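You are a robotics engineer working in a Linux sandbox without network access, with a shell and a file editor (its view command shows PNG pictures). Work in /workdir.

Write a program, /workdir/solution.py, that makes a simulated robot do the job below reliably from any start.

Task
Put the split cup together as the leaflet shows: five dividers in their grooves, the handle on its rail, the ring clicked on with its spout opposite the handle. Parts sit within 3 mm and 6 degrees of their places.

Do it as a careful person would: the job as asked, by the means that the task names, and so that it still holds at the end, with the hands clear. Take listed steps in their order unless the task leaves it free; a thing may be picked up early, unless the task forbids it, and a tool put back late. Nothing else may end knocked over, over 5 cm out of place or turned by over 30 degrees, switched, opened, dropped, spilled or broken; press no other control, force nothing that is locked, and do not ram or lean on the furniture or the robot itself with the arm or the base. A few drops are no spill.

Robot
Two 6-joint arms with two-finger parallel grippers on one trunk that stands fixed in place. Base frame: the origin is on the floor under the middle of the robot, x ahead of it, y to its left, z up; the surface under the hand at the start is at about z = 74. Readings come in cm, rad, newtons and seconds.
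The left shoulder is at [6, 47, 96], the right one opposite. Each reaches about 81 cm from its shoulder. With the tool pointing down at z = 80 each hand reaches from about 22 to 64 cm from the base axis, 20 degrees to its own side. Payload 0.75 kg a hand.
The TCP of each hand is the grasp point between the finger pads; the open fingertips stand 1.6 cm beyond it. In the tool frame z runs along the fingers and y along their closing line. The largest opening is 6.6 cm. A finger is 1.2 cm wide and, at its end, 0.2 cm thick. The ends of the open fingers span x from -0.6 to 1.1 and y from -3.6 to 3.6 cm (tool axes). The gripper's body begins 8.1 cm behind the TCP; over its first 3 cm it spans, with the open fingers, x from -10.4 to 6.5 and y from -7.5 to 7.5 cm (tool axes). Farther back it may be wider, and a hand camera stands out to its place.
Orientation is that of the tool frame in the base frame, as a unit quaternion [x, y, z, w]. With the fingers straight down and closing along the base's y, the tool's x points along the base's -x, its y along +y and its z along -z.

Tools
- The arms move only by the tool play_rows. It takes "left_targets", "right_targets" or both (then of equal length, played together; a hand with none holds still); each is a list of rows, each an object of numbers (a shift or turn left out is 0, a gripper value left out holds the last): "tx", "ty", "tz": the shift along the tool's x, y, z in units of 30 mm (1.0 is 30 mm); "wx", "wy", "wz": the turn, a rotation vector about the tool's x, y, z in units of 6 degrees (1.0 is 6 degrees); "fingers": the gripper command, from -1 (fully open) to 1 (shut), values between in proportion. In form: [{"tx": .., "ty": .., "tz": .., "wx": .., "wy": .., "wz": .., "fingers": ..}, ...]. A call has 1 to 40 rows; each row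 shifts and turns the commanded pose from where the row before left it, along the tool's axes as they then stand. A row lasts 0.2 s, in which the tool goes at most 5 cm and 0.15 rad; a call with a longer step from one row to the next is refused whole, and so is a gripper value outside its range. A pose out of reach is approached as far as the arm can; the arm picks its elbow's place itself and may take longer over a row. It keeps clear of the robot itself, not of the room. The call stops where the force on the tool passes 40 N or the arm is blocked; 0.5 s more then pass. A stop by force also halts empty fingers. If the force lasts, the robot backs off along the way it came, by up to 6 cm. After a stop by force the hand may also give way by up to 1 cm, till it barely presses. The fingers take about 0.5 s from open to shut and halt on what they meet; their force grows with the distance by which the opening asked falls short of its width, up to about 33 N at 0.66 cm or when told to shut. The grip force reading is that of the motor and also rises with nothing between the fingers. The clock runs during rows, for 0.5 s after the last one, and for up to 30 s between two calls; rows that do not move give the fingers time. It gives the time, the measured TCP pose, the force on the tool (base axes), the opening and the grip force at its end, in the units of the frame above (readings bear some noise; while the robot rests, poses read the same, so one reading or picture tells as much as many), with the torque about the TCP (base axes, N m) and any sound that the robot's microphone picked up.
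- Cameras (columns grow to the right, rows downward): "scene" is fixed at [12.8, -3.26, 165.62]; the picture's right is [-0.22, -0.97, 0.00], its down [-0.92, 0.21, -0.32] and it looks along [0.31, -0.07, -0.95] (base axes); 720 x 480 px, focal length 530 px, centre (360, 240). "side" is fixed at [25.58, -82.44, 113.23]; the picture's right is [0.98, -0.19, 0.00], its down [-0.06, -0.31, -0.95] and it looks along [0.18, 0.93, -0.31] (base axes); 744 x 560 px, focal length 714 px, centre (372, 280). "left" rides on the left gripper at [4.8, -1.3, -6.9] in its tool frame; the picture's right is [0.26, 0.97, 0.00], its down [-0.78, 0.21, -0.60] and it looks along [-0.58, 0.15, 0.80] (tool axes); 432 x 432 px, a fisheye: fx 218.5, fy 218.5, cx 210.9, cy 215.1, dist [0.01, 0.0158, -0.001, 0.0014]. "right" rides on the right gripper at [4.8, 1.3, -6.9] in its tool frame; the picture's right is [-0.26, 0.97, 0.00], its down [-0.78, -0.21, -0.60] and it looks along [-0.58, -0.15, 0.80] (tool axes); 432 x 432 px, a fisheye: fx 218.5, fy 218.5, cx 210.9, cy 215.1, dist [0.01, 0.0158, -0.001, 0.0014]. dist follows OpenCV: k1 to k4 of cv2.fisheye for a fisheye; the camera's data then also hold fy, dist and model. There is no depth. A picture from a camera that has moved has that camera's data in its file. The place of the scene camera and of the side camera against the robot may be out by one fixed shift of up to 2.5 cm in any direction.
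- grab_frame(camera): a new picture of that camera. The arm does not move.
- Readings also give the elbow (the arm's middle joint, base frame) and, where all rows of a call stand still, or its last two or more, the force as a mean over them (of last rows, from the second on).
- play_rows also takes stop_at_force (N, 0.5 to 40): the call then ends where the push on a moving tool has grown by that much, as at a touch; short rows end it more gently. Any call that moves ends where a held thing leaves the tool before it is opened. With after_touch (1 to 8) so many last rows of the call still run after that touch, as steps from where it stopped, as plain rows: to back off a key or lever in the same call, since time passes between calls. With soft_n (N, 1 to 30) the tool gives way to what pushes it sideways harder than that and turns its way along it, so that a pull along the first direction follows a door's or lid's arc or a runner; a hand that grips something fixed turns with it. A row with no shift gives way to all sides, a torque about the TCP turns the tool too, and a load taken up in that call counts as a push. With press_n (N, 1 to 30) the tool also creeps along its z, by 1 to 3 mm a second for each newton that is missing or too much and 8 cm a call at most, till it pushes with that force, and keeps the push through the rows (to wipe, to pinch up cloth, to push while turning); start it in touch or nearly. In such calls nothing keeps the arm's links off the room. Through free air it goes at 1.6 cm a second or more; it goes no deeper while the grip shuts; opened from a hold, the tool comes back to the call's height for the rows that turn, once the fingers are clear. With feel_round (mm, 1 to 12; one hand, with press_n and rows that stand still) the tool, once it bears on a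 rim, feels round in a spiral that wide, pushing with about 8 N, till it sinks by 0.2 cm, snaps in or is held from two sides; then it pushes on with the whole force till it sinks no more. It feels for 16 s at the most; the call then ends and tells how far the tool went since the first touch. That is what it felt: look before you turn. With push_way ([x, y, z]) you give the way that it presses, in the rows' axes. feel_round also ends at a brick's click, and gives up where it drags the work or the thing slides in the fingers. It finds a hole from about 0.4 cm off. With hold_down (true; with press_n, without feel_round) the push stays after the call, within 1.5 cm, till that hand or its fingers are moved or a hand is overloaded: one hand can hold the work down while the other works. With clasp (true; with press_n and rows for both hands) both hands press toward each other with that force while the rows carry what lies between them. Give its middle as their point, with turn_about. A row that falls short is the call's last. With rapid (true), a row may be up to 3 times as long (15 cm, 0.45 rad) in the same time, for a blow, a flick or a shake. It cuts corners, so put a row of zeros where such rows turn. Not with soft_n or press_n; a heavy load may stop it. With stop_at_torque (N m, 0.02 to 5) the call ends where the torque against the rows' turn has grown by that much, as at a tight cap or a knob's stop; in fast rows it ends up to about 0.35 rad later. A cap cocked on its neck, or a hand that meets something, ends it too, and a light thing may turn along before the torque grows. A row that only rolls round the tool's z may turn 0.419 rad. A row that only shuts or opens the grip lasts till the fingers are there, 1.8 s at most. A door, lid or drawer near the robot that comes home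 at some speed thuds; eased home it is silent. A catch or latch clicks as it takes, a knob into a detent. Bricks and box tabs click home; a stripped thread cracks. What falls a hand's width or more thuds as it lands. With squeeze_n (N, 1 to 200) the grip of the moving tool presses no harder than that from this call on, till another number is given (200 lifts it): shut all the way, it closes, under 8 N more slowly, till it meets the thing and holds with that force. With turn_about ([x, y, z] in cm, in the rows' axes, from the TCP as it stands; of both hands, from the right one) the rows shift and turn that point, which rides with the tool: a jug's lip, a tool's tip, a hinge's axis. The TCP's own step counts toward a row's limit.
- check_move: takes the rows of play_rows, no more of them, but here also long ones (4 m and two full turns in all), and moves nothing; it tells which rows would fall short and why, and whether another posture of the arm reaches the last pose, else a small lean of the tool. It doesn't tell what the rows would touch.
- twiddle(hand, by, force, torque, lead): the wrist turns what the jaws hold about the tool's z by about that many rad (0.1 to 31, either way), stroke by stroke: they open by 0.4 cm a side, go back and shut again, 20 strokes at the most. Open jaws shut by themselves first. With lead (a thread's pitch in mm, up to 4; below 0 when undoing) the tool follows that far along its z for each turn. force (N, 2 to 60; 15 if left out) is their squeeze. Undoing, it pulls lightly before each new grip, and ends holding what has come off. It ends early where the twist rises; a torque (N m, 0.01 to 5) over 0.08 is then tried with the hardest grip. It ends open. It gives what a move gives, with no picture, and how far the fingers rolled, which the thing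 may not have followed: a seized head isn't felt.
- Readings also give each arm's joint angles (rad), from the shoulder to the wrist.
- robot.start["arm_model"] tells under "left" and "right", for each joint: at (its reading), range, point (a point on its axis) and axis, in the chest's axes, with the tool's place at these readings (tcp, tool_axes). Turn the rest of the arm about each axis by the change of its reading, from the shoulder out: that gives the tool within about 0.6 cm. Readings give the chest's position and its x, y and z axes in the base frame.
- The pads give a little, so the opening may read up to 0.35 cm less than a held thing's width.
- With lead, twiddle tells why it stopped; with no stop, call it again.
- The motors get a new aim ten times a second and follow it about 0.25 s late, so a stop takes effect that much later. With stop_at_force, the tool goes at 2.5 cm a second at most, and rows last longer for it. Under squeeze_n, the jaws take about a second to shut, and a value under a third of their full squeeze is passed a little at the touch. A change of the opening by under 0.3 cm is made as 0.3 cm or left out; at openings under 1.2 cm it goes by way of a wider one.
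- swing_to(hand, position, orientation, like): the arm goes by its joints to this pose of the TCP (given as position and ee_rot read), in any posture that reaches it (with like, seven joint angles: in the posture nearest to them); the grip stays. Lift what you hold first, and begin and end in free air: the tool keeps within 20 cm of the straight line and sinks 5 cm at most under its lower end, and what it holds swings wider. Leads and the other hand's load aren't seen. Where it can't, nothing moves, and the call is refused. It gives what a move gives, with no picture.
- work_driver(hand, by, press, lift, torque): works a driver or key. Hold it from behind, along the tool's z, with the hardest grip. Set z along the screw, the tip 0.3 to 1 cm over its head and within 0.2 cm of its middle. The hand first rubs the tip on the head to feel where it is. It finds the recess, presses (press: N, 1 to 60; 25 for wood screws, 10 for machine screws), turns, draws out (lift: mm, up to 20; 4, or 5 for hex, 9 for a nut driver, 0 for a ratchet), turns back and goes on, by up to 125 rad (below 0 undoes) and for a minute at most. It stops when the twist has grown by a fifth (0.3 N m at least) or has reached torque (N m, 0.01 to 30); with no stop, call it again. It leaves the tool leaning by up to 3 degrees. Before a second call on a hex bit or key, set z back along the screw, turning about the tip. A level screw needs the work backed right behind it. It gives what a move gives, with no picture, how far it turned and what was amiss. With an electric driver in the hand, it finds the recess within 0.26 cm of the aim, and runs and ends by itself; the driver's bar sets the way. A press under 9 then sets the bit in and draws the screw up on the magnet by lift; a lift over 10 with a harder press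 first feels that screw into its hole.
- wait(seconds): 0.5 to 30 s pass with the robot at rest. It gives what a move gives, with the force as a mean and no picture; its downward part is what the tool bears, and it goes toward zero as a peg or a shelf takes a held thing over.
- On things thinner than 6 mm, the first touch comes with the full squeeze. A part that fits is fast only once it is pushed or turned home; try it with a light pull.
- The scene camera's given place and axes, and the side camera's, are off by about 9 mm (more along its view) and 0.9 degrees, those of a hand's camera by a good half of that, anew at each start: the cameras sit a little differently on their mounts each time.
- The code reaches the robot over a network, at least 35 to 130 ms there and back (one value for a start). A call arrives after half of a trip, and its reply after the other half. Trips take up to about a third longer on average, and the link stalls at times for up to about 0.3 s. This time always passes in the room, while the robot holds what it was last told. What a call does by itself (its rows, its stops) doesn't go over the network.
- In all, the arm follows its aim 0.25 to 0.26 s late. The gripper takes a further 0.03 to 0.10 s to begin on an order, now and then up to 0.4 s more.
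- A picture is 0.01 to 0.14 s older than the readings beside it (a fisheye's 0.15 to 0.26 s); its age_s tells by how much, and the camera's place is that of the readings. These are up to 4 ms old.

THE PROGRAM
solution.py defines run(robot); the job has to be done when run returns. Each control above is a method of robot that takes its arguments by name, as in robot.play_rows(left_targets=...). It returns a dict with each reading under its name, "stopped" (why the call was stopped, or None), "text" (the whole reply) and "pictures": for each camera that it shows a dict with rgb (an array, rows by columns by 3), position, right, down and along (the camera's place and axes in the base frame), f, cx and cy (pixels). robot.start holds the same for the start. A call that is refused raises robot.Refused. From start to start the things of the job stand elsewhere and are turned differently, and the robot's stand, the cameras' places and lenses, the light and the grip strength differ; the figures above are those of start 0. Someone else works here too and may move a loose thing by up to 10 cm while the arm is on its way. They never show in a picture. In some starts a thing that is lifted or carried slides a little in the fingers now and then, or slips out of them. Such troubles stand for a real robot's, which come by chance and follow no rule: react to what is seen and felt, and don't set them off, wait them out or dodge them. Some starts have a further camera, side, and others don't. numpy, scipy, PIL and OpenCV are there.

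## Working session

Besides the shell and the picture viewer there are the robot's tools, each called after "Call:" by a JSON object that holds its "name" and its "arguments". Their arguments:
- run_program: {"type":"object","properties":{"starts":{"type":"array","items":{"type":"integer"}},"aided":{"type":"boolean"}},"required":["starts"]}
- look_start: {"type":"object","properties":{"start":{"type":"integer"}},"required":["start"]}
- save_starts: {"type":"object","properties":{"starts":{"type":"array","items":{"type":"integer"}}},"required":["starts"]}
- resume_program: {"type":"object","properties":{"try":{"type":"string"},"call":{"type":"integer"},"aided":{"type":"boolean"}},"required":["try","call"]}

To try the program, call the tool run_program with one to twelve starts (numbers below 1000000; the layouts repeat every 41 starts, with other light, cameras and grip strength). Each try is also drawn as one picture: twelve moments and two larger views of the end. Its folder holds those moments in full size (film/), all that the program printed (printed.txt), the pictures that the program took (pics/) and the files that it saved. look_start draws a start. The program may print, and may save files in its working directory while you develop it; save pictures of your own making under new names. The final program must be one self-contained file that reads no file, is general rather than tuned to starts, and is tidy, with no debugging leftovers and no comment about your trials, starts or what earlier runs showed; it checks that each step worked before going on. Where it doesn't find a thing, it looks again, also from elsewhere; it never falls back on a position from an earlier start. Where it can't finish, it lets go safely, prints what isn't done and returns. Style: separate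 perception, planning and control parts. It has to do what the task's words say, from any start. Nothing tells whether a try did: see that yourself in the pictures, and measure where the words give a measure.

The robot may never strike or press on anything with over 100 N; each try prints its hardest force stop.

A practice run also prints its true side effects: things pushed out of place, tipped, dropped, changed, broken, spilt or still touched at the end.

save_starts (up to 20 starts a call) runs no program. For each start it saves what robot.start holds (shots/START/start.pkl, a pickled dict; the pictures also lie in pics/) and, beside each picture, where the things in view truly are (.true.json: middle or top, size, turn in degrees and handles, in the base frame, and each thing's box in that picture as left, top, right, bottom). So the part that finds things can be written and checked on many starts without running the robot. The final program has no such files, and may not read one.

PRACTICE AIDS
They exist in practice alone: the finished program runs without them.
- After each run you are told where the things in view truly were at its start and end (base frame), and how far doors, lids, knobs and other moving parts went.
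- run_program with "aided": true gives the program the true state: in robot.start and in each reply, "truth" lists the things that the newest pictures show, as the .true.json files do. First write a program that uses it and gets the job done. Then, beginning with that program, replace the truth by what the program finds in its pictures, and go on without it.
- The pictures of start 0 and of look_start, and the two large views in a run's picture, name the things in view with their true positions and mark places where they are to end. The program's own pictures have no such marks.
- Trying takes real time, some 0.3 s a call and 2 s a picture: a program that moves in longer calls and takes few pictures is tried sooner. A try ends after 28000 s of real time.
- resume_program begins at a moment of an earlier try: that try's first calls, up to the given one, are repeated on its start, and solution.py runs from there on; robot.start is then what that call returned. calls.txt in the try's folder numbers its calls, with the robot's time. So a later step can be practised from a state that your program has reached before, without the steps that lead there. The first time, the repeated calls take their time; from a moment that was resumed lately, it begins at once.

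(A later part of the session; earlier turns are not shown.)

Call:
{"name": "run_program", "arguments": {"starts": [257,1003,2048,200017,999998,700001,314159,38,39,5555,77777,555555], "aided": true}}

```text
start 257: the program ran to its end; ended at 579 s after 339 calls; force stops 0; side effects: none; picture: runs/027_start257/film.png
truly, at the start (base frame, cm): split cup middle [52.7, 5.8, 78.2], turned 110.0 degrees; blue divider middle [53.5, 26.9, 78.5], turned -98.0 degrees; yellow divider middle [62.1, 25.7, 78.5], turned -98.0 degrees; yellow divider middle [45.4, 27.9, 78.5], turned -98.0 degrees; red divider middle [49.4, 27.4, 78.5], turned -98.0 degrees; red divider middle [57.7, 26.3, 78.5], turned -98.0 degrees; cup handle middle [40.6, -10.1, 76.9], turned 20.0 degrees; spout ring middle [56.2, -17.3, 75.3], turned -127.0 degrees; divider rack middle [53.6, 26.9, 75.1], turned -98.0 degrees; red painting middle [42.6, 60.0, 74.8], turned -96.0 degrees
truly, at the end (base frame, cm): split cup middle [40.7, -25.6, 78.2], turned -11.0 degrees; blue divider middle [40.0, -25.5, 78.4], turned -11.0 degrees; yellow divider middle [39.7, -27.1, 78.4], turned -11.0 degrees; yellow divider middle [40.4, -23.9, 78.4], turned -11.0 degrees; red divider middle [39.3, -28.7, 78.4], turned 169.0 degrees; red divider middle [40.6, -22.3, 78.4], turned -12.0 degrees; cup handle middle [47.6, -27.0, 78.1], turned -11.0 degrees; spout ring middle [39.1, -25.3, 83.1], turned -11.0 degrees; red painting middle [42.6, 60.0, 74.8], turned -96.0 degrees; purple painting middle [55.6, 60.0, 74.8], turned -82.0 degrees
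The split cup is put together.
calls 339 t 579.4 cpu 44

start 1003: the program ran to its end; ended at 559 s after 322 calls; force stops 0; side effects: none; picture: runs/027_start1003/film.png
truly, at the start (base frame, cm): split cup middle [45.0, -6.8, 78.2], turned -63.0 degrees; blue divider middle [37.9, 15.4, 78.5], turned -128.0 degrees; yellow divider middle [44.7, 10.2, 78.5], turned -128.0 degrees; yellow divider middle [31.4, 20.4, 78.5], turned -128.0 degrees; red divider middle [34.6, 18.0, 78.5], turned -128.0 degrees; red divider middle [41.3, 12.9, 78.5], turned -128.0 degrees; cup handle middle [27.3, -28.0, 76.9], turned -110.0 degrees; spout ring middle [47.0, -27.5, 75.3], turned -12.0 degrees; divider rack middle [38.0, 15.4, 75.1], turned -128.0 degrees; split cup leaflet middle [71.0, 1.6, 87.3], turned -106.0 degrees
truly, at the end (base frame, cm): split cup middle [32.8, -3.9, 78.2], turned -67.0 degrees; blue divider middle [32.5, -3.3, 78.4], turned -67.0 degrees; yellow divider middle [34.1, -2.6, 78.4], turned -67.0 degrees; yellow divider middle [31.0, -4.0, 78.4], turned -67.0 degrees; red divider middle [29.5, -4.7, 78.4], turned -67.0 degrees; red divider middle [35.6, -2.0, 78.4], turned -67.0 degrees; cup handle middle [35.5, -10.4, 78.1], turned -67.0 degrees; spout ring middle [32.2, -2.4, 83.1], turned -67.0 degrees; red painting middle [32.6, 55.0, 74.8], turned -96.0 degrees; purple painting middle [45.6, 55.0, 74.8], turned -82.0 degrees; hub disc middle [50.6, -73.5, 74.7], turned -90.0 degrees; spindle knob middle [57.6, -67.5, 74.9], turned -90.0 degrees
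trouble: the cup slipped out of the fingers
The split cup is put together.
calls 322 t 558.9 cpu 38

start 2048: the program ran to its end; ended at 521 s after 317 calls; force stops 0; side effects: none; picture: runs/027_start2048/film.png
truly, at the start (base frame, cm): split cup middle [41.9, -8.6, 78.2], turned -121.0 degrees; blue divider middle [39.0, 11.3, 78.5], turned -86.0 degrees; yellow divider middle [47.6, 11.9, 78.5], turned -86.0 degrees; yellow divider middle [30.9, 10.8, 78.5], turned -86.0 degrees; red divider middle [34.9, 11.1, 78.5], turned -86.0 degrees; red divider middle [43.2, 11.6, 78.5], turned -86.0 degrees; cup handle middle [58.5, -5.5, 76.9], turned 68.0 degrees; spout ring middle [47.5, -29.3, 75.3], turned 11.0 degrees; divider rack middle [39.1, 11.4, 75.1], turned -86.0 degrees
truly, at the end (base frame, cm): split cup middle [36.5, -5.5, 78.2], turned -62.0 degrees; blue divider middle [36.2, -4.9, 78.4], turned -62.0 degrees; yellow divider middle [37.7, -4.1, 78.4], turned -62.0 degrees; yellow divider middle [34.6, -5.7, 78.4], turned -62.0 degrees; red divider middle [39.1, -3.4, 78.4], turned -62.0 degrees; red divider middle [33.2, -6.5, 78.4], turned -62.0 degrees; cup handle middle [39.8, -11.7, 78.1], turned -62.0 degrees; spout ring middle [35.7, -4.1, 83.1], turned -63.0 degrees; hub disc middle [55.6, -68.5, 74.7], turned -90.0 degrees; spindle knob middle [62.6, -62.5, 74.9], turned -90.0 degrees
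The split cup is put together.
calls 317 t 521.2 cpu 35

start 200017: the program ran to its end; ended at 501 s after 313 calls; force stops 0; side effects: none; picture: runs/027_start200017/film.png
truly, at the start (base frame, cm): split cup middle [45.0, -6.8, 78.2], turned -63.0 degrees; blue divider middle [37.9, 15.4, 78.5], turned -128.0 degrees; yellow divider middle [44.7, 10.2, 78.5], turned -128.0 degrees; yellow divider middle [31.4, 20.4, 78.5], turned -128.0 degrees; red divider middle [34.6, 18.0, 78.5], turned -128.0 degrees; red divider middle [41.2, 12.9, 78.5], turned -128.0 degrees; cup handle middle [27.4, -28.0, 76.9], turned -110.0 degrees; spout ring middle [47.0, -27.5, 75.3], turned -12.0 degrees; divider rack middle [38.0, 15.4, 75.1], turned -128.0 degrees; split cup leaflet middle [71.0, 1.6, 87.3], turned -106.0 degrees
truly, at the end (base frame, cm): split cup middle [30.2, -4.0, 78.2], turned -61.0 degrees; blue divider middle [29.8, -3.3, 78.4], turned -61.0 degrees; yellow divider middle [31.4, -2.5, 78.4], turned -61.0 degrees; yellow divider middle [28.4, -4.2, 78.4], turned -61.0 degrees; red divider middle [27.0, -5.0, 78.4], turned -61.0 degrees; red divider middle [32.8, -1.9, 78.4], turned -61.0 degrees; cup handle middle [33.6, -10.1, 78.1], turned -61.0 degrees; spout ring middle [29.4, -2.6, 83.1], turned -62.0 degrees; red painting middle [32.6, 55.0, 74.8], turned -96.0 degrees; purple painting middle [45.6, 55.0, 74.8], turned -82.0 degrees; hub disc middle [50.6, -73.5, 74.7], turned -90.0 degrees; spindle knob middle [57.6, -67.5, 74.9], turned -90.0 degrees
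trouble: the ring has to be taken another way
The split cup is put together.
calls 313 t 500.8 cpu 33

start 999998: the program ran to its end; ended at 518 s after 306 calls; force stops 0; side effects: none; picture: runs/027_start999998/film.png
truly, at the start (base frame, cm): split cup middle [35.5, -0.7, 78.2], turned -170.0 degrees; blue divider middle [41.4, 13.1, 78.5], turned -82.0 degrees; yellow divider middle [49.9, 14.3, 78.5], turned -82.0 degrees; yellow divider middle [33.3, 11.9, 78.5], turned -82.0 degrees; red divider middle [37.3, 12.5, 78.5], turned -82.0 degrees; red divider middle [45.6, 13.7, 78.5], turned -82.0 degrees; cup handle middle [60.2, -26.9, 76.9], turned -88.0 degrees; spout ring middle [48.7, -17.1, 75.3], turned -126.0 degrees; divider rack middle [41.5, 13.1, 75.1], turned -82.0 degrees
truly, at the end (base frame, cm): split cup middle [37.9, -0.2, 78.2], turned -170.0 degrees; blue divider middle [38.5, -0.1, 78.4], turned 10.0 degrees; yellow divider middle [38.3, 1.6, 78.4], turned 10.0 degrees; yellow divider middle [38.9, -1.8, 78.4], turned 10.0 degrees; red divider middle [38.1, 3.1, 78.4], turned 10.0 degrees; red divider middle [39.1, -3.4, 78.4], turned 10.0 degrees; cup handle middle [31.0, -1.4, 78.1], turned -170.0 degrees; spout ring middle [39.5, 0.0, 83.1], turned -170.0 degrees; red painting middle [37.6, 50.0, 74.8], turned -96.0 degrees; purple painting middle [50.6, 50.0, 74.8], turned -82.0 degrees
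The split cup is put together.
calls 306 t 518.1 cpu 30

start 700001: the program ran to its end; ended at 502 s after 287 calls; force stops 0; side effects: none; picture: runs/027_start700001/film.png
truly, at the start (base frame, cm): split cup middle [35.5, -0.7, 78.2], turned -170.0 degrees; blue divider middle [41.4, 13.1, 78.5], turned -82.0 degrees; yellow divider middle [49.9, 14.3, 78.5], turned -82.0 degrees; yellow divider middle [33.3, 11.9, 78.5], turned -82.0 degrees; red divider middle [37.3, 12.5, 78.5], turned -82.0 degrees; red divider middle [45.6, 13.7, 78.5], turned -82.0 degrees; cup handle middle [60.2, -26.9, 76.9], turned -88.0 degrees; spout ring middle [48.7, -17.1, 75.3], turned -126.0 degrees; divider rack middle [41.5, 13.1, 75.1], turned -82.0 degrees
truly, at the end (base frame, cm): split cup middle [37.3, 0.3, 78.2], turned -169.0 degrees; blue divider middle [37.9, 0.4, 78.4], turned 11.0 degrees; yellow divider middle [37.6, 2.0, 78.4], turned 11.0 degrees; yellow divider middle [38.3, -1.3, 78.4], turned 11.0 degrees; red divider middle [37.3, 3.7, 78.4], turned 11.0 degrees; red divider middle [38.6, -2.9, 78.4], turned 11.0 degrees; cup handle middle [30.4, -1.0, 78.1], turned -169.0 degrees; spout ring middle [38.9, 0.6, 83.1], turned -170.0 degrees; red painting middle [37.6, 50.0, 74.8], turned -96.0 degrees; purple painting middle [50.6, 50.0, 74.8], turned -82.0 degrees
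The split cup is put together.
calls 287 t 501.7 cpu 27

start 314159: the program ran to its end; ended at 1114 s after 698 calls; force stops 0; side effects: none; picture: runs/027_start314159/film.png
truly, at the start (base frame, cm): split cup middle [26.8, 3.9, 78.2], turned -89.0 degrees; blue divider middle [39.5, 30.1, 78.5], turned -60.0 degrees; yellow divider middle [47.0, 34.4, 78.5], turned -60.0 degrees; yellow divider middle [32.3, 26.1, 78.5], turned -60.0 degrees; red divider middle [35.8, 28.0, 78.5], turned -60.0 degrees; red divider middle [43.1, 32.2, 78.5], turned -60.0 degrees; cup handle middle [40.0, 9.6, 76.9], turned 120.0 degrees; spout ring middle [45.4, -13.4, 75.3], turned 79.0 degrees; divider rack middle [39.6, 30.2, 75.1], turned -60.0 degrees; split cup leaflet middle [67.7, 12.9, 87.3], turned -84.0 degrees
truly, at the end (base frame, cm): split cup middle [22.4, 2.9, 78.2], turned -95.0 degrees; blue divider middle [22.5, 3.7, 78.4], turned -95.0 degrees; yellow divider middle [24.2, 3.5, 78.4], turned -94.0 degrees; yellow divider middle [20.8, 3.7, 78.4], turned -95.0 degrees; red divider middle [19.2, 3.7, 78.4], turned -95.0 degrees; red divider middle [25.8, 3.4, 78.4], turned -95.0 degrees; cup handle middle [21.9, -4.1, 78.1], turned -95.0 degrees; spout ring middle [33.7, -10.7, 75.3], turned -95.0 degrees; red painting middle [27.6, 65.0, 74.8], turned -96.0 degrees; purple painting middle [40.6, 65.0, 74.8], turned -82.0 degrees; split cup leaflet middle [67.7, 12.9, 87.3], turned -84.0 degrees; divider rack middle [39.2, 30.0, 75.1], turned -60.0 degrees
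trouble: the cup isn't where it was
trouble: the cup isn't where it was
trouble: the ring doesn't come to rest over its place
trouble: the ring doesn't come to rest over its place
trouble: the ring doesn't come to rest over its place
trouble: the ring doesn't go in
Stopped because the ring doesn't go in.  Not fitted: ring.
calls 698 t 1113.8 cpu 104

start 38: the program ran to its end; ended at 662 s after 367 calls; force stops 0; side effects: none; picture: runs/027_start38/film.png
truly, at the start (base frame, cm): split cup middle [39.4, -10.1, 78.2], turned -180.0 degrees; blue divider middle [42.3, 6.4, 78.5], turned -75.0 degrees; yellow divider middle [50.6, 8.6, 78.5], turned -75.0 degrees; yellow divider middle [34.4, 4.2, 78.5], turned -75.0 degrees; red divider middle [38.2, 5.3, 78.5], turned -75.0 degrees; red divider middle [46.3, 7.5, 78.5], turned -75.0 degrees; cup handle middle [60.1, 13.9, 76.9], turned -167.0 degrees; spout ring middle [58.6, -21.8, 75.3], turned -144.0 degrees; divider rack middle [42.4, 6.4, 75.1], turned -75.0 degrees
truly, at the end (base frame, cm): split cup middle [40.0, -12.1, 78.2], turned 106.0 degrees; blue divider middle [40.2, -12.8, 78.4], turned -74.0 degrees; yellow divider middle [41.8, -12.3, 78.4], turned 106.0 degrees; yellow divider middle [38.5, -13.2, 78.4], turned -74.0 degrees; red divider middle [37.0, -13.6, 78.4], turned -74.0 degrees; red divider middle [43.4, -11.9, 78.4], turned 106.0 degrees; cup handle middle [38.1, -5.3, 78.1], turned 106.0 degrees; spout ring middle [40.4, -13.6, 83.1], turned 105.0 degrees; red painting middle [42.6, 55.0, 74.8], turned -96.0 degrees; purple painting middle [55.6, 55.0, 74.8], turned -82.0 degrees
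The split cup is put together.
calls 367 t 661.8 cpu 47

start 39: the program ran to its end; ended at 557 s after 343 calls; force stops 0; side effects: none; picture: runs/027_start39/film.png
truly, at the start (base frame, cm): split cup middle [41.9, -8.6, 78.2], turned -121.0 degrees; blue divider middle [39.0, 11.3, 78.5], turned -86.0 degrees; yellow divider middle [47.6, 11.9, 78.5], turned -86.0 degrees; yellow divider middle [30.9, 10.8, 78.5], turned -86.0 degrees; red divider middle [34.9, 11.1, 78.5], turned -86.0 degrees; red divider middle [43.2, 11.6, 78.5], turned -86.0 degrees; cup handle middle [58.5, -5.5, 76.9], turned 68.0 degrees; spout ring middle [47.4, -29.3, 75.3], turned 11.0 degrees; divider rack middle [39.1, 11.3, 75.1], turned -86.0 degrees
truly, at the end (base frame, cm): split cup middle [34.5, -5.7, 78.2], turned -65.0 degrees; blue divider middle [34.3, -5.1, 78.4], turned -65.0 degrees; yellow divider middle [35.8, -4.4, 78.4], turned -65.0 degrees; yellow divider middle [32.7, -5.8, 78.4], turned -65.0 degrees; red divider middle [37.3, -3.8, 78.4], turned -65.0 degrees; red divider middle [31.3, -6.6, 78.4], turned -65.0 degrees; cup handle middle [37.6, -12.0, 78.1], turned -65.0 degrees; spout ring middle [33.9, -4.2, 83.1], turned -65.0 degrees; red painting middle [37.6, 60.0, 74.8], turned -96.0 degrees; purple painting middle [50.6, 60.0, 74.8], turned -82.0 degrees; hub disc middle [55.6, -68.5, 74.7], turned -90.0 degrees
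trouble: the ring has to be taken another way
The split cup is put together.
calls 343 t 557.2 cpu 33

start 5555: the program ran to its end; ended at 532 s after 317 calls; force stops 0; side effects: none; picture: runs/027_start5555/film.png
truly, at the start (base frame, cm): split cup middle [45.6, -17.2, 78.2], turned -41.0 degrees; blue divider middle [31.5, 15.1, 78.5], turned -104.0 degrees; yellow divider middle [39.9, 13.0, 78.5], turned -104.0 degrees; yellow divider middle [23.6, 17.1, 78.5], turned -104.0 degrees; red divider middle [27.5, 16.1, 78.5], turned -104.0 degrees; red divider middle [35.6, 14.1, 78.5], turned -104.0 degrees; cup handle middle [28.2, -7.1, 76.9], turned 110.0 degrees; spout ring middle [33.6, -38.3, 75.3], turned 14.0 degrees; divider rack middle [31.6, 15.1, 75.1], turned -104.0 degrees; split cup leaflet middle [67.0, -17.6, 87.3], turned -95.0 degrees
truly, at the end (base frame, cm): split cup middle [47.8, -18.9, 78.2], turned -41.0 degrees; blue divider middle [47.3, -18.4, 78.4], turned 139.0 degrees; yellow divider middle [46.2, -19.8, 78.4], turned 139.0 degrees; yellow divider middle [48.4, -17.2, 78.4], turned 139.0 degrees; red divider middle [49.5, -16.1, 78.4], turned 139.0 degrees; red divider middle [45.2, -21.0, 78.4], turned 139.0 degrees; cup handle middle [53.1, -23.6, 78.1], turned -41.0 degrees; spout ring middle [46.6, -17.9, 83.1], turned -42.0 degrees; red painting middle [27.6, 50.0, 74.8], turned -96.0 degrees; purple painting middle [40.6, 50.0, 74.8], turned -82.0 degrees; hub disc middle [45.6, -78.5, 74.7], turned -90.0 degrees; spindle knob middle [52.6, -72.5, 74.9], turned -90.0 degrees
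The split cup is put together.
calls 317 t 532.3 cpu 37

start 77777: the program ran to its end; ended at 430 s after 270 calls; force stops 0; side effects: none; picture: runs/027_start77777/film.png
truly, at the start (base frame, cm): split cup middle [35.2, -11.7, 78.2], turned -19.0 degrees; blue divider middle [38.4, 7.7, 78.5], turned -112.0 degrees; yellow divider middle [46.3, 4.4, 78.5], turned -112.0 degrees; yellow divider middle [30.8, 10.8, 78.5], turned -112.0 degrees; red divider middle [34.5, 9.3, 78.5], turned -112.0 degrees; red divider middle [42.3, 6.1, 78.5], turned -112.0 degrees; cup handle middle [47.2, -7.8, 76.9], turned 14.0 degrees; spout ring middle [42.1, -28.7, 75.3], turned 179.0 degrees; divider rack middle [38.5, 7.7, 75.1], turned -112.0 degrees; split cup leaflet middle [70.7, -7.2, 87.3], turned -70.0 degrees
truly, at the end (base frame, cm): split cup middle [36.6, -11.0, 78.2], turned -18.0 degrees; blue divider middle [36.0, -10.8, 78.4], turned 162.0 degrees; yellow divider middle [35.5, -12.5, 78.4], turned 162.0 degrees; yellow divider middle [36.5, -9.2, 78.4], turned 162.0 degrees; red divider middle [36.9, -7.7, 78.4], turned 162.0 degrees; red divider middle [35.0, -14.0, 78.4], turned 162.0 degrees; cup handle middle [43.3, -13.1, 78.1], turned -18.0 degrees; spout ring middle [35.1, -10.5, 83.1], turned -18.0 degrees; red painting middle [32.6, 55.0, 74.8], turned -96.0 degrees; purple painting middle [45.6, 55.0, 74.8], turned -82.0 degrees; hub disc middle [50.6, -73.5, 74.7], turned -90.0 degrees; spindle knob middle [57.6, -67.5, 74.9], turned -90.0 degrees
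The split cup is put together.
calls 270 t 429.6 cpu 27

start 555555: the program ran to its end; ended at 679 s after 459 calls; force stops 0; side effects: none; picture: runs/027_start555555/film.png
truly, at the start (base frame, cm): split cup middle [30.9, -0.3, 78.2], turned -120.0 degrees; blue divider middle [38.6, 26.1, 78.5], turned -102.0 degrees; yellow divider middle [47.1, 24.3, 78.5], turned -102.0 degrees; yellow divider middle [30.6, 27.9, 78.5], turned -102.0 degrees; red divider middle [34.5, 27.0, 78.5], turned -102.0 degrees; red divider middle [42.7, 25.2, 78.5], turned -102.0 degrees; cup handle middle [46.3, 1.8, 76.9], turned -110.0 degrees; spout ring middle [31.1, -21.7, 75.3], turned -14.0 degrees; divider rack middle [38.7, 26.1, 75.1], turned -102.0 degrees
truly, at the end (base frame, cm): split cup middle [29.7, -3.8, 78.2], turned -128.0 degrees; blue divider middle [30.0, -3.3, 78.4], turned -128.0 degrees; yellow divider middle [31.4, -4.3, 78.4], turned -128.0 degrees; yellow divider middle [28.7, -2.2, 78.4], turned -128.0 degrees; red divider middle [27.5, -1.2, 78.4], turned -128.0 degrees; red divider middle [32.6, -5.3, 78.4], turned -128.0 degrees; cup handle middle [25.3, -9.3, 78.1], turned -128.0 degrees; spout ring middle [30.7, -2.5, 83.1], turned -130.0 degrees; red painting middle [32.6, 65.0, 74.8], turned -96.0 degrees; purple painting middle [45.6, 65.0, 74.8], turned -82.0 degrees; hub disc middle [50.6, -63.5, 74.7], turned -90.0 degrees; spindle knob middle [57.6, -57.5, 74.9], turned -90.0 degrees; divider rack middle [38.0, 26.3, 75.1], turned -102.0 degrees
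trouble: the ring has to be taken another way
The split cup is put together.
calls 459 t 679.3 cpu 43
```

```bash
cd /workdir/dev; cat lg.sh; ./lg.sh 027_start314159 230 700 | cut -c1-170 | head -220
```

```text
#!/bin/bash
# lg.sh run from to [exclude]
awk -v a=$2 -v b=$3 '{c=substr($1,2)+0; if(c>=a&&c<=b) print}' /workdir/runs/$1/log.txt | grep -v "${4:-zzzz}" | cut -c1-135
c231    TRUTH split cup (22.4, 2.8, 78.2, -95.0, 0, 74.0, 82.5)
c231    TRUTH blue divider (22.5, 3.5, 78.4, -95.0, 0, 74.5, 82.4)
c231    TRUTH yellow divider (24.2, 3.4, 78.4, -95.0, 0, 74.5, 82.4)
c231    TRUTH yellow divider (20.8, 3.6, 78.4, -95.0, 0, 74.5, 82.4)
c231    TRUTH red divider (19.2, 3.7, 78.4, -95.0, 0, 74.5, 82.4)
c231    TRUTH red divider (25.8, 3.2, 78.4, -95.0, 0, 74.5, 82.4)
c231 locate cup [sup 0.79 n 209] #78
c231 seated red divider [sup 1.00 n 17] <0.00 -0.02 -0.00 | 0.0 -0.0 0.0>
c236 locate handle [sup 0.88 n 90] #79
c236 approach handle left 8.90 1.83
c240 locate handle [sup 0.91 n 105] #80
c240 approach handle left 2.60 0.07
c242 shut handle 1.40 0.05 <-0.10 -0.05 0.12 | 0.2 -0.0 -0.1>
c247    TRUTH cup handle (22.1, -3.2, 88.3, -95.0, 3, 85.4, 91.3)
c247 grip handle [sup 0.86 n 73] (-0.39 0.06 4.94 yaw -179.6 lean 169.7) #81
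c247 locate cup [sup 0.89 n 266] #82
c250    TRUTH cup handle (21.7, -4.2, 87.0, -95.0, 3, 84.0, 90.1)
c250 grip handle [sup 0.92 n 73] (-0.38 0.06 4.94 yaw -179.6 lean 169.7) #83
c250 locate cup [sup 0.86 n 233] #84
c256    TRUTH cup handle (21.7, -4.1, 86.3, -95.0, 3, 83.3, 89.4)
c256 grip handle [sup 0.90 n 72] (-0.35 0.06 4.93 yaw -179.6 lean 169.8) #85
c256 locate cup [sup 0.87 n 229] #86
c256 hover [0.06, 0.05, 0.02]
c259    TRUTH cup handle (21.6, -3.9, 84.9, -95.0, 4, 81.8, 87.9)
c259 grip handle [sup 0.84 n 57] (-0.38 0.06 4.93 yaw -179.6 lean 169.7) #87
c259 locate cup [sup 0.88 n 218] #88
c259 led -0.08 <0.06 -0.13 -0.06 | -0.4 -0.2 -0.1> [0.07, 0.13, 0.07]
c262    TRUTH split cup (22.4, 3.0, 78.2, -95.0, 0, 74.0, 82.5)
c262    TRUTH blue divider (22.5, 3.7, 78.4, -95.0, 0, 74.5, 82.4)
c262    TRUTH yellow divider (24.2, 3.5, 78.4, -95.0, 0, 74.5, 82.4)
c262    TRUTH yellow divider (20.8, 3.7, 78.4, -95.0, 0, 74.5, 82.4)
c262    TRUTH red divider (19.2, 3.8, 78.4, -95.0, 0, 74.5, 82.4)
c262    TRUTH red divider (25.8, 3.4, 78.4, -95.0, 0, 74.5, 82.4)
c262    TRUTH cup handle (21.7, -4.0, 82.8, -95.0, 3, 79.7, 85.8)
c262 grip handle [sup 0.90 n 55] (-0.34 0.06 4.93 yaw -179.6 lean 170.0) #89
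c262 locate cup [sup 0.84 n 182] #90
c262 entered 0.11 <-0.03 0.00 0.08 | 0.1 0.5 0.4> [0.04, 0.02, 0.1]
c263 down 0.39
c267    TRUTH split cup (22.4, 2.9, 78.2, -95.0, 0, 74.0, 82.5)
c267    TRUTH blue divider (22.5, 3.6, 78.4, -95.0, 0, 74.5, 82.4)
c267    TRUTH red divider (25.8, 3.3, 78.4, -95.0, 0, 74.5, 82.4)
c267    TRUTH cup handle (21.8, -4.1, 78.1, -95.0, 1, 75.1, 81.0)
c267 locate cup [sup 0.78 n 228] #91
c267 seated handle [sup 0.77 n 60] <-0.09 0.00 -0.13 | 0.8 0.3 0.2>
c272 locate ring [sup 0.98 n 333] #92
c272 approach ring right 11.09 1.04
c276 locate ring [sup 0.93 n 280] #93
c276 approach ring right 2.60 0.13
c278 shut ring 1.08 -0.05 <-0.07 -0.00 0.16 | 0.1 0.0 0.2>
c283    TRUTH spout ring (22.0, 6.6, 87.9, -93.0, 10, 85.6, 90.1)
c283 grip ring [sup 0.91 n 215] (-0.23 0.00 2.89 yaw 90.0 lean 179.3) #94
c283 locate cup [sup 0.91 n 139] #95
c286    TRUTH spout ring (22.0, 4.7, 86.1, -95.0, 9, 83.9, 88.4)
c286 grip ring [sup 0.91 n 214] (-0.23 0.01 2.86 yaw 90.0 lean 179.4) #96
c286 locate cup [sup 0.83 n 142] #97
c292    TRUTH spout ring (22.0, 4.5, 85.3, -95.0, 7, 83.3, 87.4)
c292 grip ring [sup 0.91 n 214] (-0.28 0.01 2.82 yaw 90.0 lean 177.9) #98
c292 locate cup [sup 0.71 n 121] #99
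c292 hover [0.12, 0.03, 0.18]
c297    TRUTH spout ring (22.0, 4.5, 85.2, -95.0, 7, 83.3, 87.2)
c297 grip ring [sup 0.89 n 203] (-0.35 0.02 2.78 yaw 90.0 lean 175.6) #100
c297 locate cup [sup 0.68 n 114] #101
c297 hover [0.06, 0.09, 0.21]
c300    TRUTH spout ring (22.2, 4.6, 84.3, -94.0, 4, 82.5, 86.1)
c300 grip ring [sup 0.87 n 200] (-0.65 0.04 2.62 yaw 89.5 lean 162.0) #102
c300 locate cup [sup 0.50 n 75] #103
c300 led 0.20 <-0.02 -0.70 0.39 | -13.7 -0.4 0.8> [0.1, 0.84, 1.58]
c304    TRUTH spout ring (22.0, 4.6, 88.1, -96.0, 9, 85.8, 90.4)
c304 grip ring [sup 0.86 n 197] (-0.65 0.04 2.63 yaw 89.5 lean 161.9) #104
c304 locate cup [sup 0.92 n 167] #105
c307    TRUTH spout ring (22.0, 4.6, 85.8, -95.0, 10, 83.5, 88.0)
c307 grip ring [sup 0.86 n 199] (-0.65 0.03 2.64 yaw 89.4 lean 161.7) #106
c307 locate cup [sup 0.91 n 176] #107
c313    TRUTH spout ring (21.9, 4.5, 85.2, -95.0, 6, 83.2, 87.1)
c313 grip ring [sup 0.87 n 197] (-0.73 0.03 2.58 yaw 89.5 lean 159.4) #108
c313 locate cup [sup 0.86 n 147] #109
c313 hover [0.1, 0.15, 0.26]
c316    TRUTH red divider (19.2, 3.7, 78.5, -95.0, 0, 74.5, 82.4)
c316    TRUTH cup handle (21.9, -4.1, 78.1, -95.0, 1, 75.1, 81.0)
c316    TRUTH spout ring (22.2, 4.5, 84.3, -94.0, 4, 82.5, 86.1)
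c316 grip ring [sup 0.89 n 194] (-1.01 0.03 2.38 yaw 89.0 lean 145.2) #110
c316 locate cup [sup 0.64 n 80] #111
c316 led 0.30 <0.02 -0.69 0.46 | -14.0 -0.4 0.8> [0.09, 0.84, 1.66]
c320    TRUTH yellow divider (24.2, 3.5, 78.4, -94.0, 0, 74.5, 82.4)
c320    TRUTH spout ring (22.0, 4.5, 87.8, -96.0, 10, 85.6, 90.1)
c320 grip ring [sup 0.86 n 195] (-0.99 0.03 2.38 yaw 89.1 lean 144.9) #112
c320 locate cup [sup 0.95 n 137] #113
c323    TRUTH spout ring (22.0, 4.7, 85.9, -95.0, 10, 83.5, 88.3)
c323 grip ring [sup 0.88 n 200] (-0.98 0.02 2.38 yaw 89.1 lean 144.6) #114
c323 locate cup [sup 0.97 n 156] #115
c329    TRUTH spout ring (22.0, 4.6, 85.1, -94.0, 5, 83.2, 87.0)
c329 grip ring [sup 0.90 n 214] (-1.14 -0.01 2.26 yaw 89.7 lean 140.3) #116
c329 locate cup [sup 0.86 n 153] #117
c329 hover [0.06, 0.18, 0.49]
c332    TRUTH spout ring (22.2, 4.6, 84.3, -94.0, 4, 82.5, 86.0)
c332 grip ring [sup 0.82 n 178] (-1.43 0.01 1.88 yaw 89.3 lean 126.8) #118
c332 locate cup [sup 0.64 n 72] #119
c332 led 0.29 <-0.02 -0.77 0.45 | -13.4 -0.0 0.6> [0.07, 0.9, 1.59]
c336    TRUTH spout ring (21.5, 4.8, 87.9, -95.0, 9, 85.7, 90.1)
c336 grip ring [sup 0.93 n 204] (-1.42 0.01 1.88 yaw 89.5 lean 126.8) #120
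c336 locate cup [sup 0.94 n 65] #121
c339    TRUTH spout ring (21.5, 4.7, 87.1, -94.0, 9, 84.9, 89.3)
c339 grip ring [sup 0.92 n 203] (-1.42 0.00 1.88 yaw 89.6 lean 126.7) #122
c339 locate cup [sup 0.98 n 79] #123
c345    TRUTH spout ring (21.8, 4.2, 87.0, -95.0, 9, 84.9, 89.2)
c345 grip ring [sup 0.92 n 204] (-1.43 0.00 1.87 yaw 89.7 lean 126.8) #124
c345 locate cup [sup 0.96 n 55] #125
c345 hover [0.45, 0.27, 1.84]
c351    TRUTH spout ring (23.2, 3.4, 87.0, -97.0, 8, 84.7, 89.2)
c351 grip ring [sup 0.95 n 209] (-1.42 0.00 1.87 yaw 89.8 lean 126.6) #126
c351 locate cup [sup 0.14 n 4] #127
c351 TROUBLE the cup isn't where it was
c355    TRUTH spout ring (31.0, -59.5, 104.1, 89.0, 63, 98.5, 109.8)
c355 spot cup [sup 0.94 n 328] (24.06 4.17 74.00 yaw -97.1 lean 0.2)
c356    TRUTH spout ring (30.9, -59.5, 104.1, 89.0, 63, 98.5, 109.8)
c356 spot cup [sup 0.96 n 334] (24.05 4.17 74.01 yaw -96.3 lean 0.1)
c360    TRUTH spout ring (30.9, -59.5, 104.1, 89.0, 63, 98.4, 109.8)
c360 locate cup [sup 0.83 n 337] #128
c360 examine left -0.60 7.69 2.83
c365    TRUTH spout ring (22.1, 6.3, 87.2, -92.0, 9, 84.8, 89.6)
c365 grip ring [sup 0.96 n 214] (-1.42 0.00 1.86 yaw 90.0 lean 126.5) #129
c365 locate cup [sup 0.90 n 67] #130
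c368    TRUTH spout ring (22.1, 5.0, 87.2, -93.0, 9, 84.8, 89.7)
c368 grip ring [sup 0.94 n 209] (-1.42 -0.00 1.87 yaw 90.1 lean 126.6) #131
c368 locate cup [sup 0.90 n 67] #132
c374    TRUTH spout ring (22.3, 4.0, 87.1, -94.0, 9, 84.9, 89.2)
c374 grip ring [sup 0.95 n 210] (-1.43 -0.00 1.88 yaw 90.2 lean 126.7) #133
c374 locate cup [sup 0.89 n 21] #134
c374 TROUBLE the cup isn't where it was
c378    TRUTH spout ring (31.1, -59.7, 103.4, 90.0, 60, 97.7, 109.0)
c378 spot cup [sup 0.95 n 334] (24.06 4.17 74.01 yaw -96.6 lean 0.1)
c379 spot cup [sup 0.75 n 252] (23.27 2.91 74.11 yaw -96.0 lean 0.4)
c382    TRUTH spout ring (31.0, -59.7, 103.3, 89.0, 60, 97.7, 109.0)
c382 locate cup [sup 0.77 n 305] #135
c382 examine left 0.27 8.93 3.26
c387    TRUTH spout ring (22.7, 6.5, 87.1, -92.0, 12, 84.5, 89.8)
c387 grip ring [sup 0.94 n 217] (-1.37 0.00 2.14 yaw 90.2 lean 128.8) #136
c387 locate cup [sup 0.88 n 62] #137
c390    TRUTH spout ring (22.2, 4.7, 86.5, -93.0, 10, 84.1, 88.8)
c390 grip ring [sup 0.95 n 219] (-1.38 0.01 2.15 yaw 90.2 lean 129.1) #138
c390 locate cup [sup 0.83 n 66] #139
c396    TRUTH spout ring (22.7, 4.6, 86.4, -94.0, 9, 84.1, 88.7)
c396 grip ring [sup 0.95 n 217] (-1.38 0.00 2.16 yaw 90.2 lean 129.1) #140
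c396 locate cup [sup 0.83 n 57] #141
c396 hover [0.2, 0.73, 1.19]
c402    TRUTH spout ring (22.2, 4.8, 86.4, -94.0, 9, 84.1, 88.7)
c402 grip ring [sup 0.94 n 217] (-1.38 0.00 2.16 yaw 90.3 lean 129.2) #142
c402 locate cup [sup 0.86 n 74] #143
c402 hover [0.3, 0.2, 1.23]
c408    TRUTH spout ring (22.6, 4.6, 86.3, -94.0, 9, 84.0, 88.6)
c408 grip ring [sup 0.94 n 215] (-1.39 0.00 2.16 yaw 90.3 lean 129.2) #144
c408 locate cup [sup 0.80 n 63] #145
c408 hover [0.12, 0.57, 1.2]
c414    TRUTH spout ring (22.3, 4.8, 86.3, -95.0, 9, 84.0, 88.6)
c414 grip ring [sup 0.93 n 211] (-1.39 0.00 2.16 yaw 90.3 lean 129.2) #146
c414 locate cup [sup 0.91 n 86] #147
c414 hover [0.33, 0.28, 1.23]
c420    TRUTH spout ring (22.4, 4.6, 86.3, -95.0, 9, 84.1, 88.5)
c420 grip ring [sup 0.95 n 218] (-1.39 0.00 2.16 yaw 90.3 lean 129.4) #148
c420 locate cup [sup 0.81 n 63] #149
c420 hover [0.13, 0.39, 1.1]
c426    TRUTH spout ring (22.3, 4.7, 86.3, -95.0, 9, 84.0, 88.6)
c426 grip ring [sup 0.93 n 212] (-1.40 -0.00 2.17 yaw 90.4 lean 129.4) #150
c426 locate cup [sup 0.77 n 66] #151
c426 hover [0.23, 0.39, 1.14]
c426 TROUBLE the ring doesn't come to rest over its place
c430    TRUTH spout ring (22.0, 4.5, 88.0, -94.0, 9, 85.7, 90.3)
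c430 grip ring [sup 0.93 n 213] (-1.39 0.00 2.17 yaw 90.4 lean 129.4) #152
c430 locate cup [sup 0.98 n 41] #153
c433    TRUTH spout ring (22.0, 4.7, 86.4, -94.0, 9, 84.1, 88.6)
c433 grip ring [sup 0.92 n 210] (-1.39 0.00 2.16 yaw 90.4 lean 129.3) #154
c433 locate cup [sup 0.98 n 96] #155
c439    TRUTH spout ring (22.6, 4.7, 86.4, -95.0, 9, 84.1, 88.6)
c439 grip ring [sup 0.94 n 216] (-1.39 -0.00 2.16 yaw 90.4 lean 129.3) #156
c439 locate cup [sup 0.82 n 57] #157
c439 hover [0.21, 0.69, 1.15]
c445 grip ring [sup 0.94 n 217] (-1.40 -0.00 2.16 yaw 90.4 lean 129.5) #158
c445 locate cup [sup 0.82 n 72] #159
c445 hover [0.3, 0.24, 1.16]
c451    TRUTH spout ring (22.4, 4.7, 86.3, -95.0, 9, 84.0, 88.5)
c451 grip ring [sup 0.93 n 216] (-1.40 -0.00 2.16 yaw 90.4 lean 129.5) #160
c451 locate cup [sup 0.76 n 62] #161
c451 hover [0.25, 0.45, 1.09]
c457 grip ring [sup 0.93 n 215] (-1.40 -0.00 2.16 yaw 90.4 lean 129.4) #162
c457 locate cup [sup 0.81 n 70] #163
c457 hover [0.25, 0.44, 1.05]
c463    TRUTH spout ring (22.4, 4.8, 86.3, -95.0, 9, 84.0, 88.6)
c463 grip ring [sup 0.93 n 215] (-1.40 -0.00 2.16 yaw 90.4 lean 129.4) #164
c463 locate cup [sup 0.79 n 66] #165
c463 hover [0.28, 0.37, 1.17]
c469    TRUTH spout ring (22.6, 4.7, 86.3, -95.0, 9, 84.0, 88.5)
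c469 grip ring [sup 0.95 n 221] (-1.39 -0.00 2.16 yaw 90.4 lean 129.4) #166
c469 locate cup [sup 0.68 n 52] #167
c469 hover [0.23, 0.63, 1.13]
c469 TROUBLE the ring doesn't come to rest over its place
c473    TRUTH spout ring (22.0, 4.7, 88.2, -94.0, 9, 86.0, 90.4)
c473 grip ring [sup 0.94 n 217] (-1.39 0.00 2.16 yaw 90.4 lean 129.4) #168
c473 locate cup [sup 1.00 n 46] #169
c476    TRUTH spout ring (22.0, 4.5, 86.4, -95.0, 9, 84.2, 88.6)
c476 grip ring [sup 0.93 n 213] (-1.39 -0.00 2.16 yaw 90.4 lean 129.4) #170
c476 locate cup [sup 0.85 n 76] #171
c482    TRUTH spout ring (22.6, 4.8, 85.9, -95.0, 9, 83.7, 88.2)
c482 grip ring [sup 0.95 n 212] (-1.69 0.01 2.34 yaw 90.3 lean 128.9) #172
c482 locate cup [sup 0.74 n 55] #173
c482 hover [0.3, 0.61, 0.8]
c488    TRUTH spout ring (22.3, 4.7, 86.0, -95.0, 10, 83.7, 88.3)
c488 grip ring [sup 0.96 n 215] (-1.70 0.01 2.36 yaw 90.3 lean 129.1) #174
c488 locate cup [sup 0.81 n 61] #175
c488 hover [0.15, 0.34, 0.88]
c494 grip ring [sup 0.95 n 210] (-1.70 0.01 2.36 yaw 90.3 lean 129.1) #176
c494 locate cup [sup 0.88 n 73] #177
c494 hover [0.15, 0.38, 0.81]
c500    TRUTH spout ring (22.2, 4.8, 86.0, -95.0, 10, 83.7, 88.3)
c500 grip ring [sup 0.96 n 216] (-1.71 0.01 2.36 yaw 90.3 lean 129.2) #178
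c500 locate cup [sup 0.83 n 70] #179
c500 hover [0.23, 0.21, 0.87]
c506    TRUTH spout ring (22.4, 4.6, 86.0, -95.0, 9, 83.7, 88.3)
c506 grip ring [sup 0.95 n 210] (-1.70 0.01 2.35 yaw 90.3 lean 129.2) #180
c506 locate cup [sup 0.77 n 61] #181
c506 hover [0.17, 0.37, 0.88]
```

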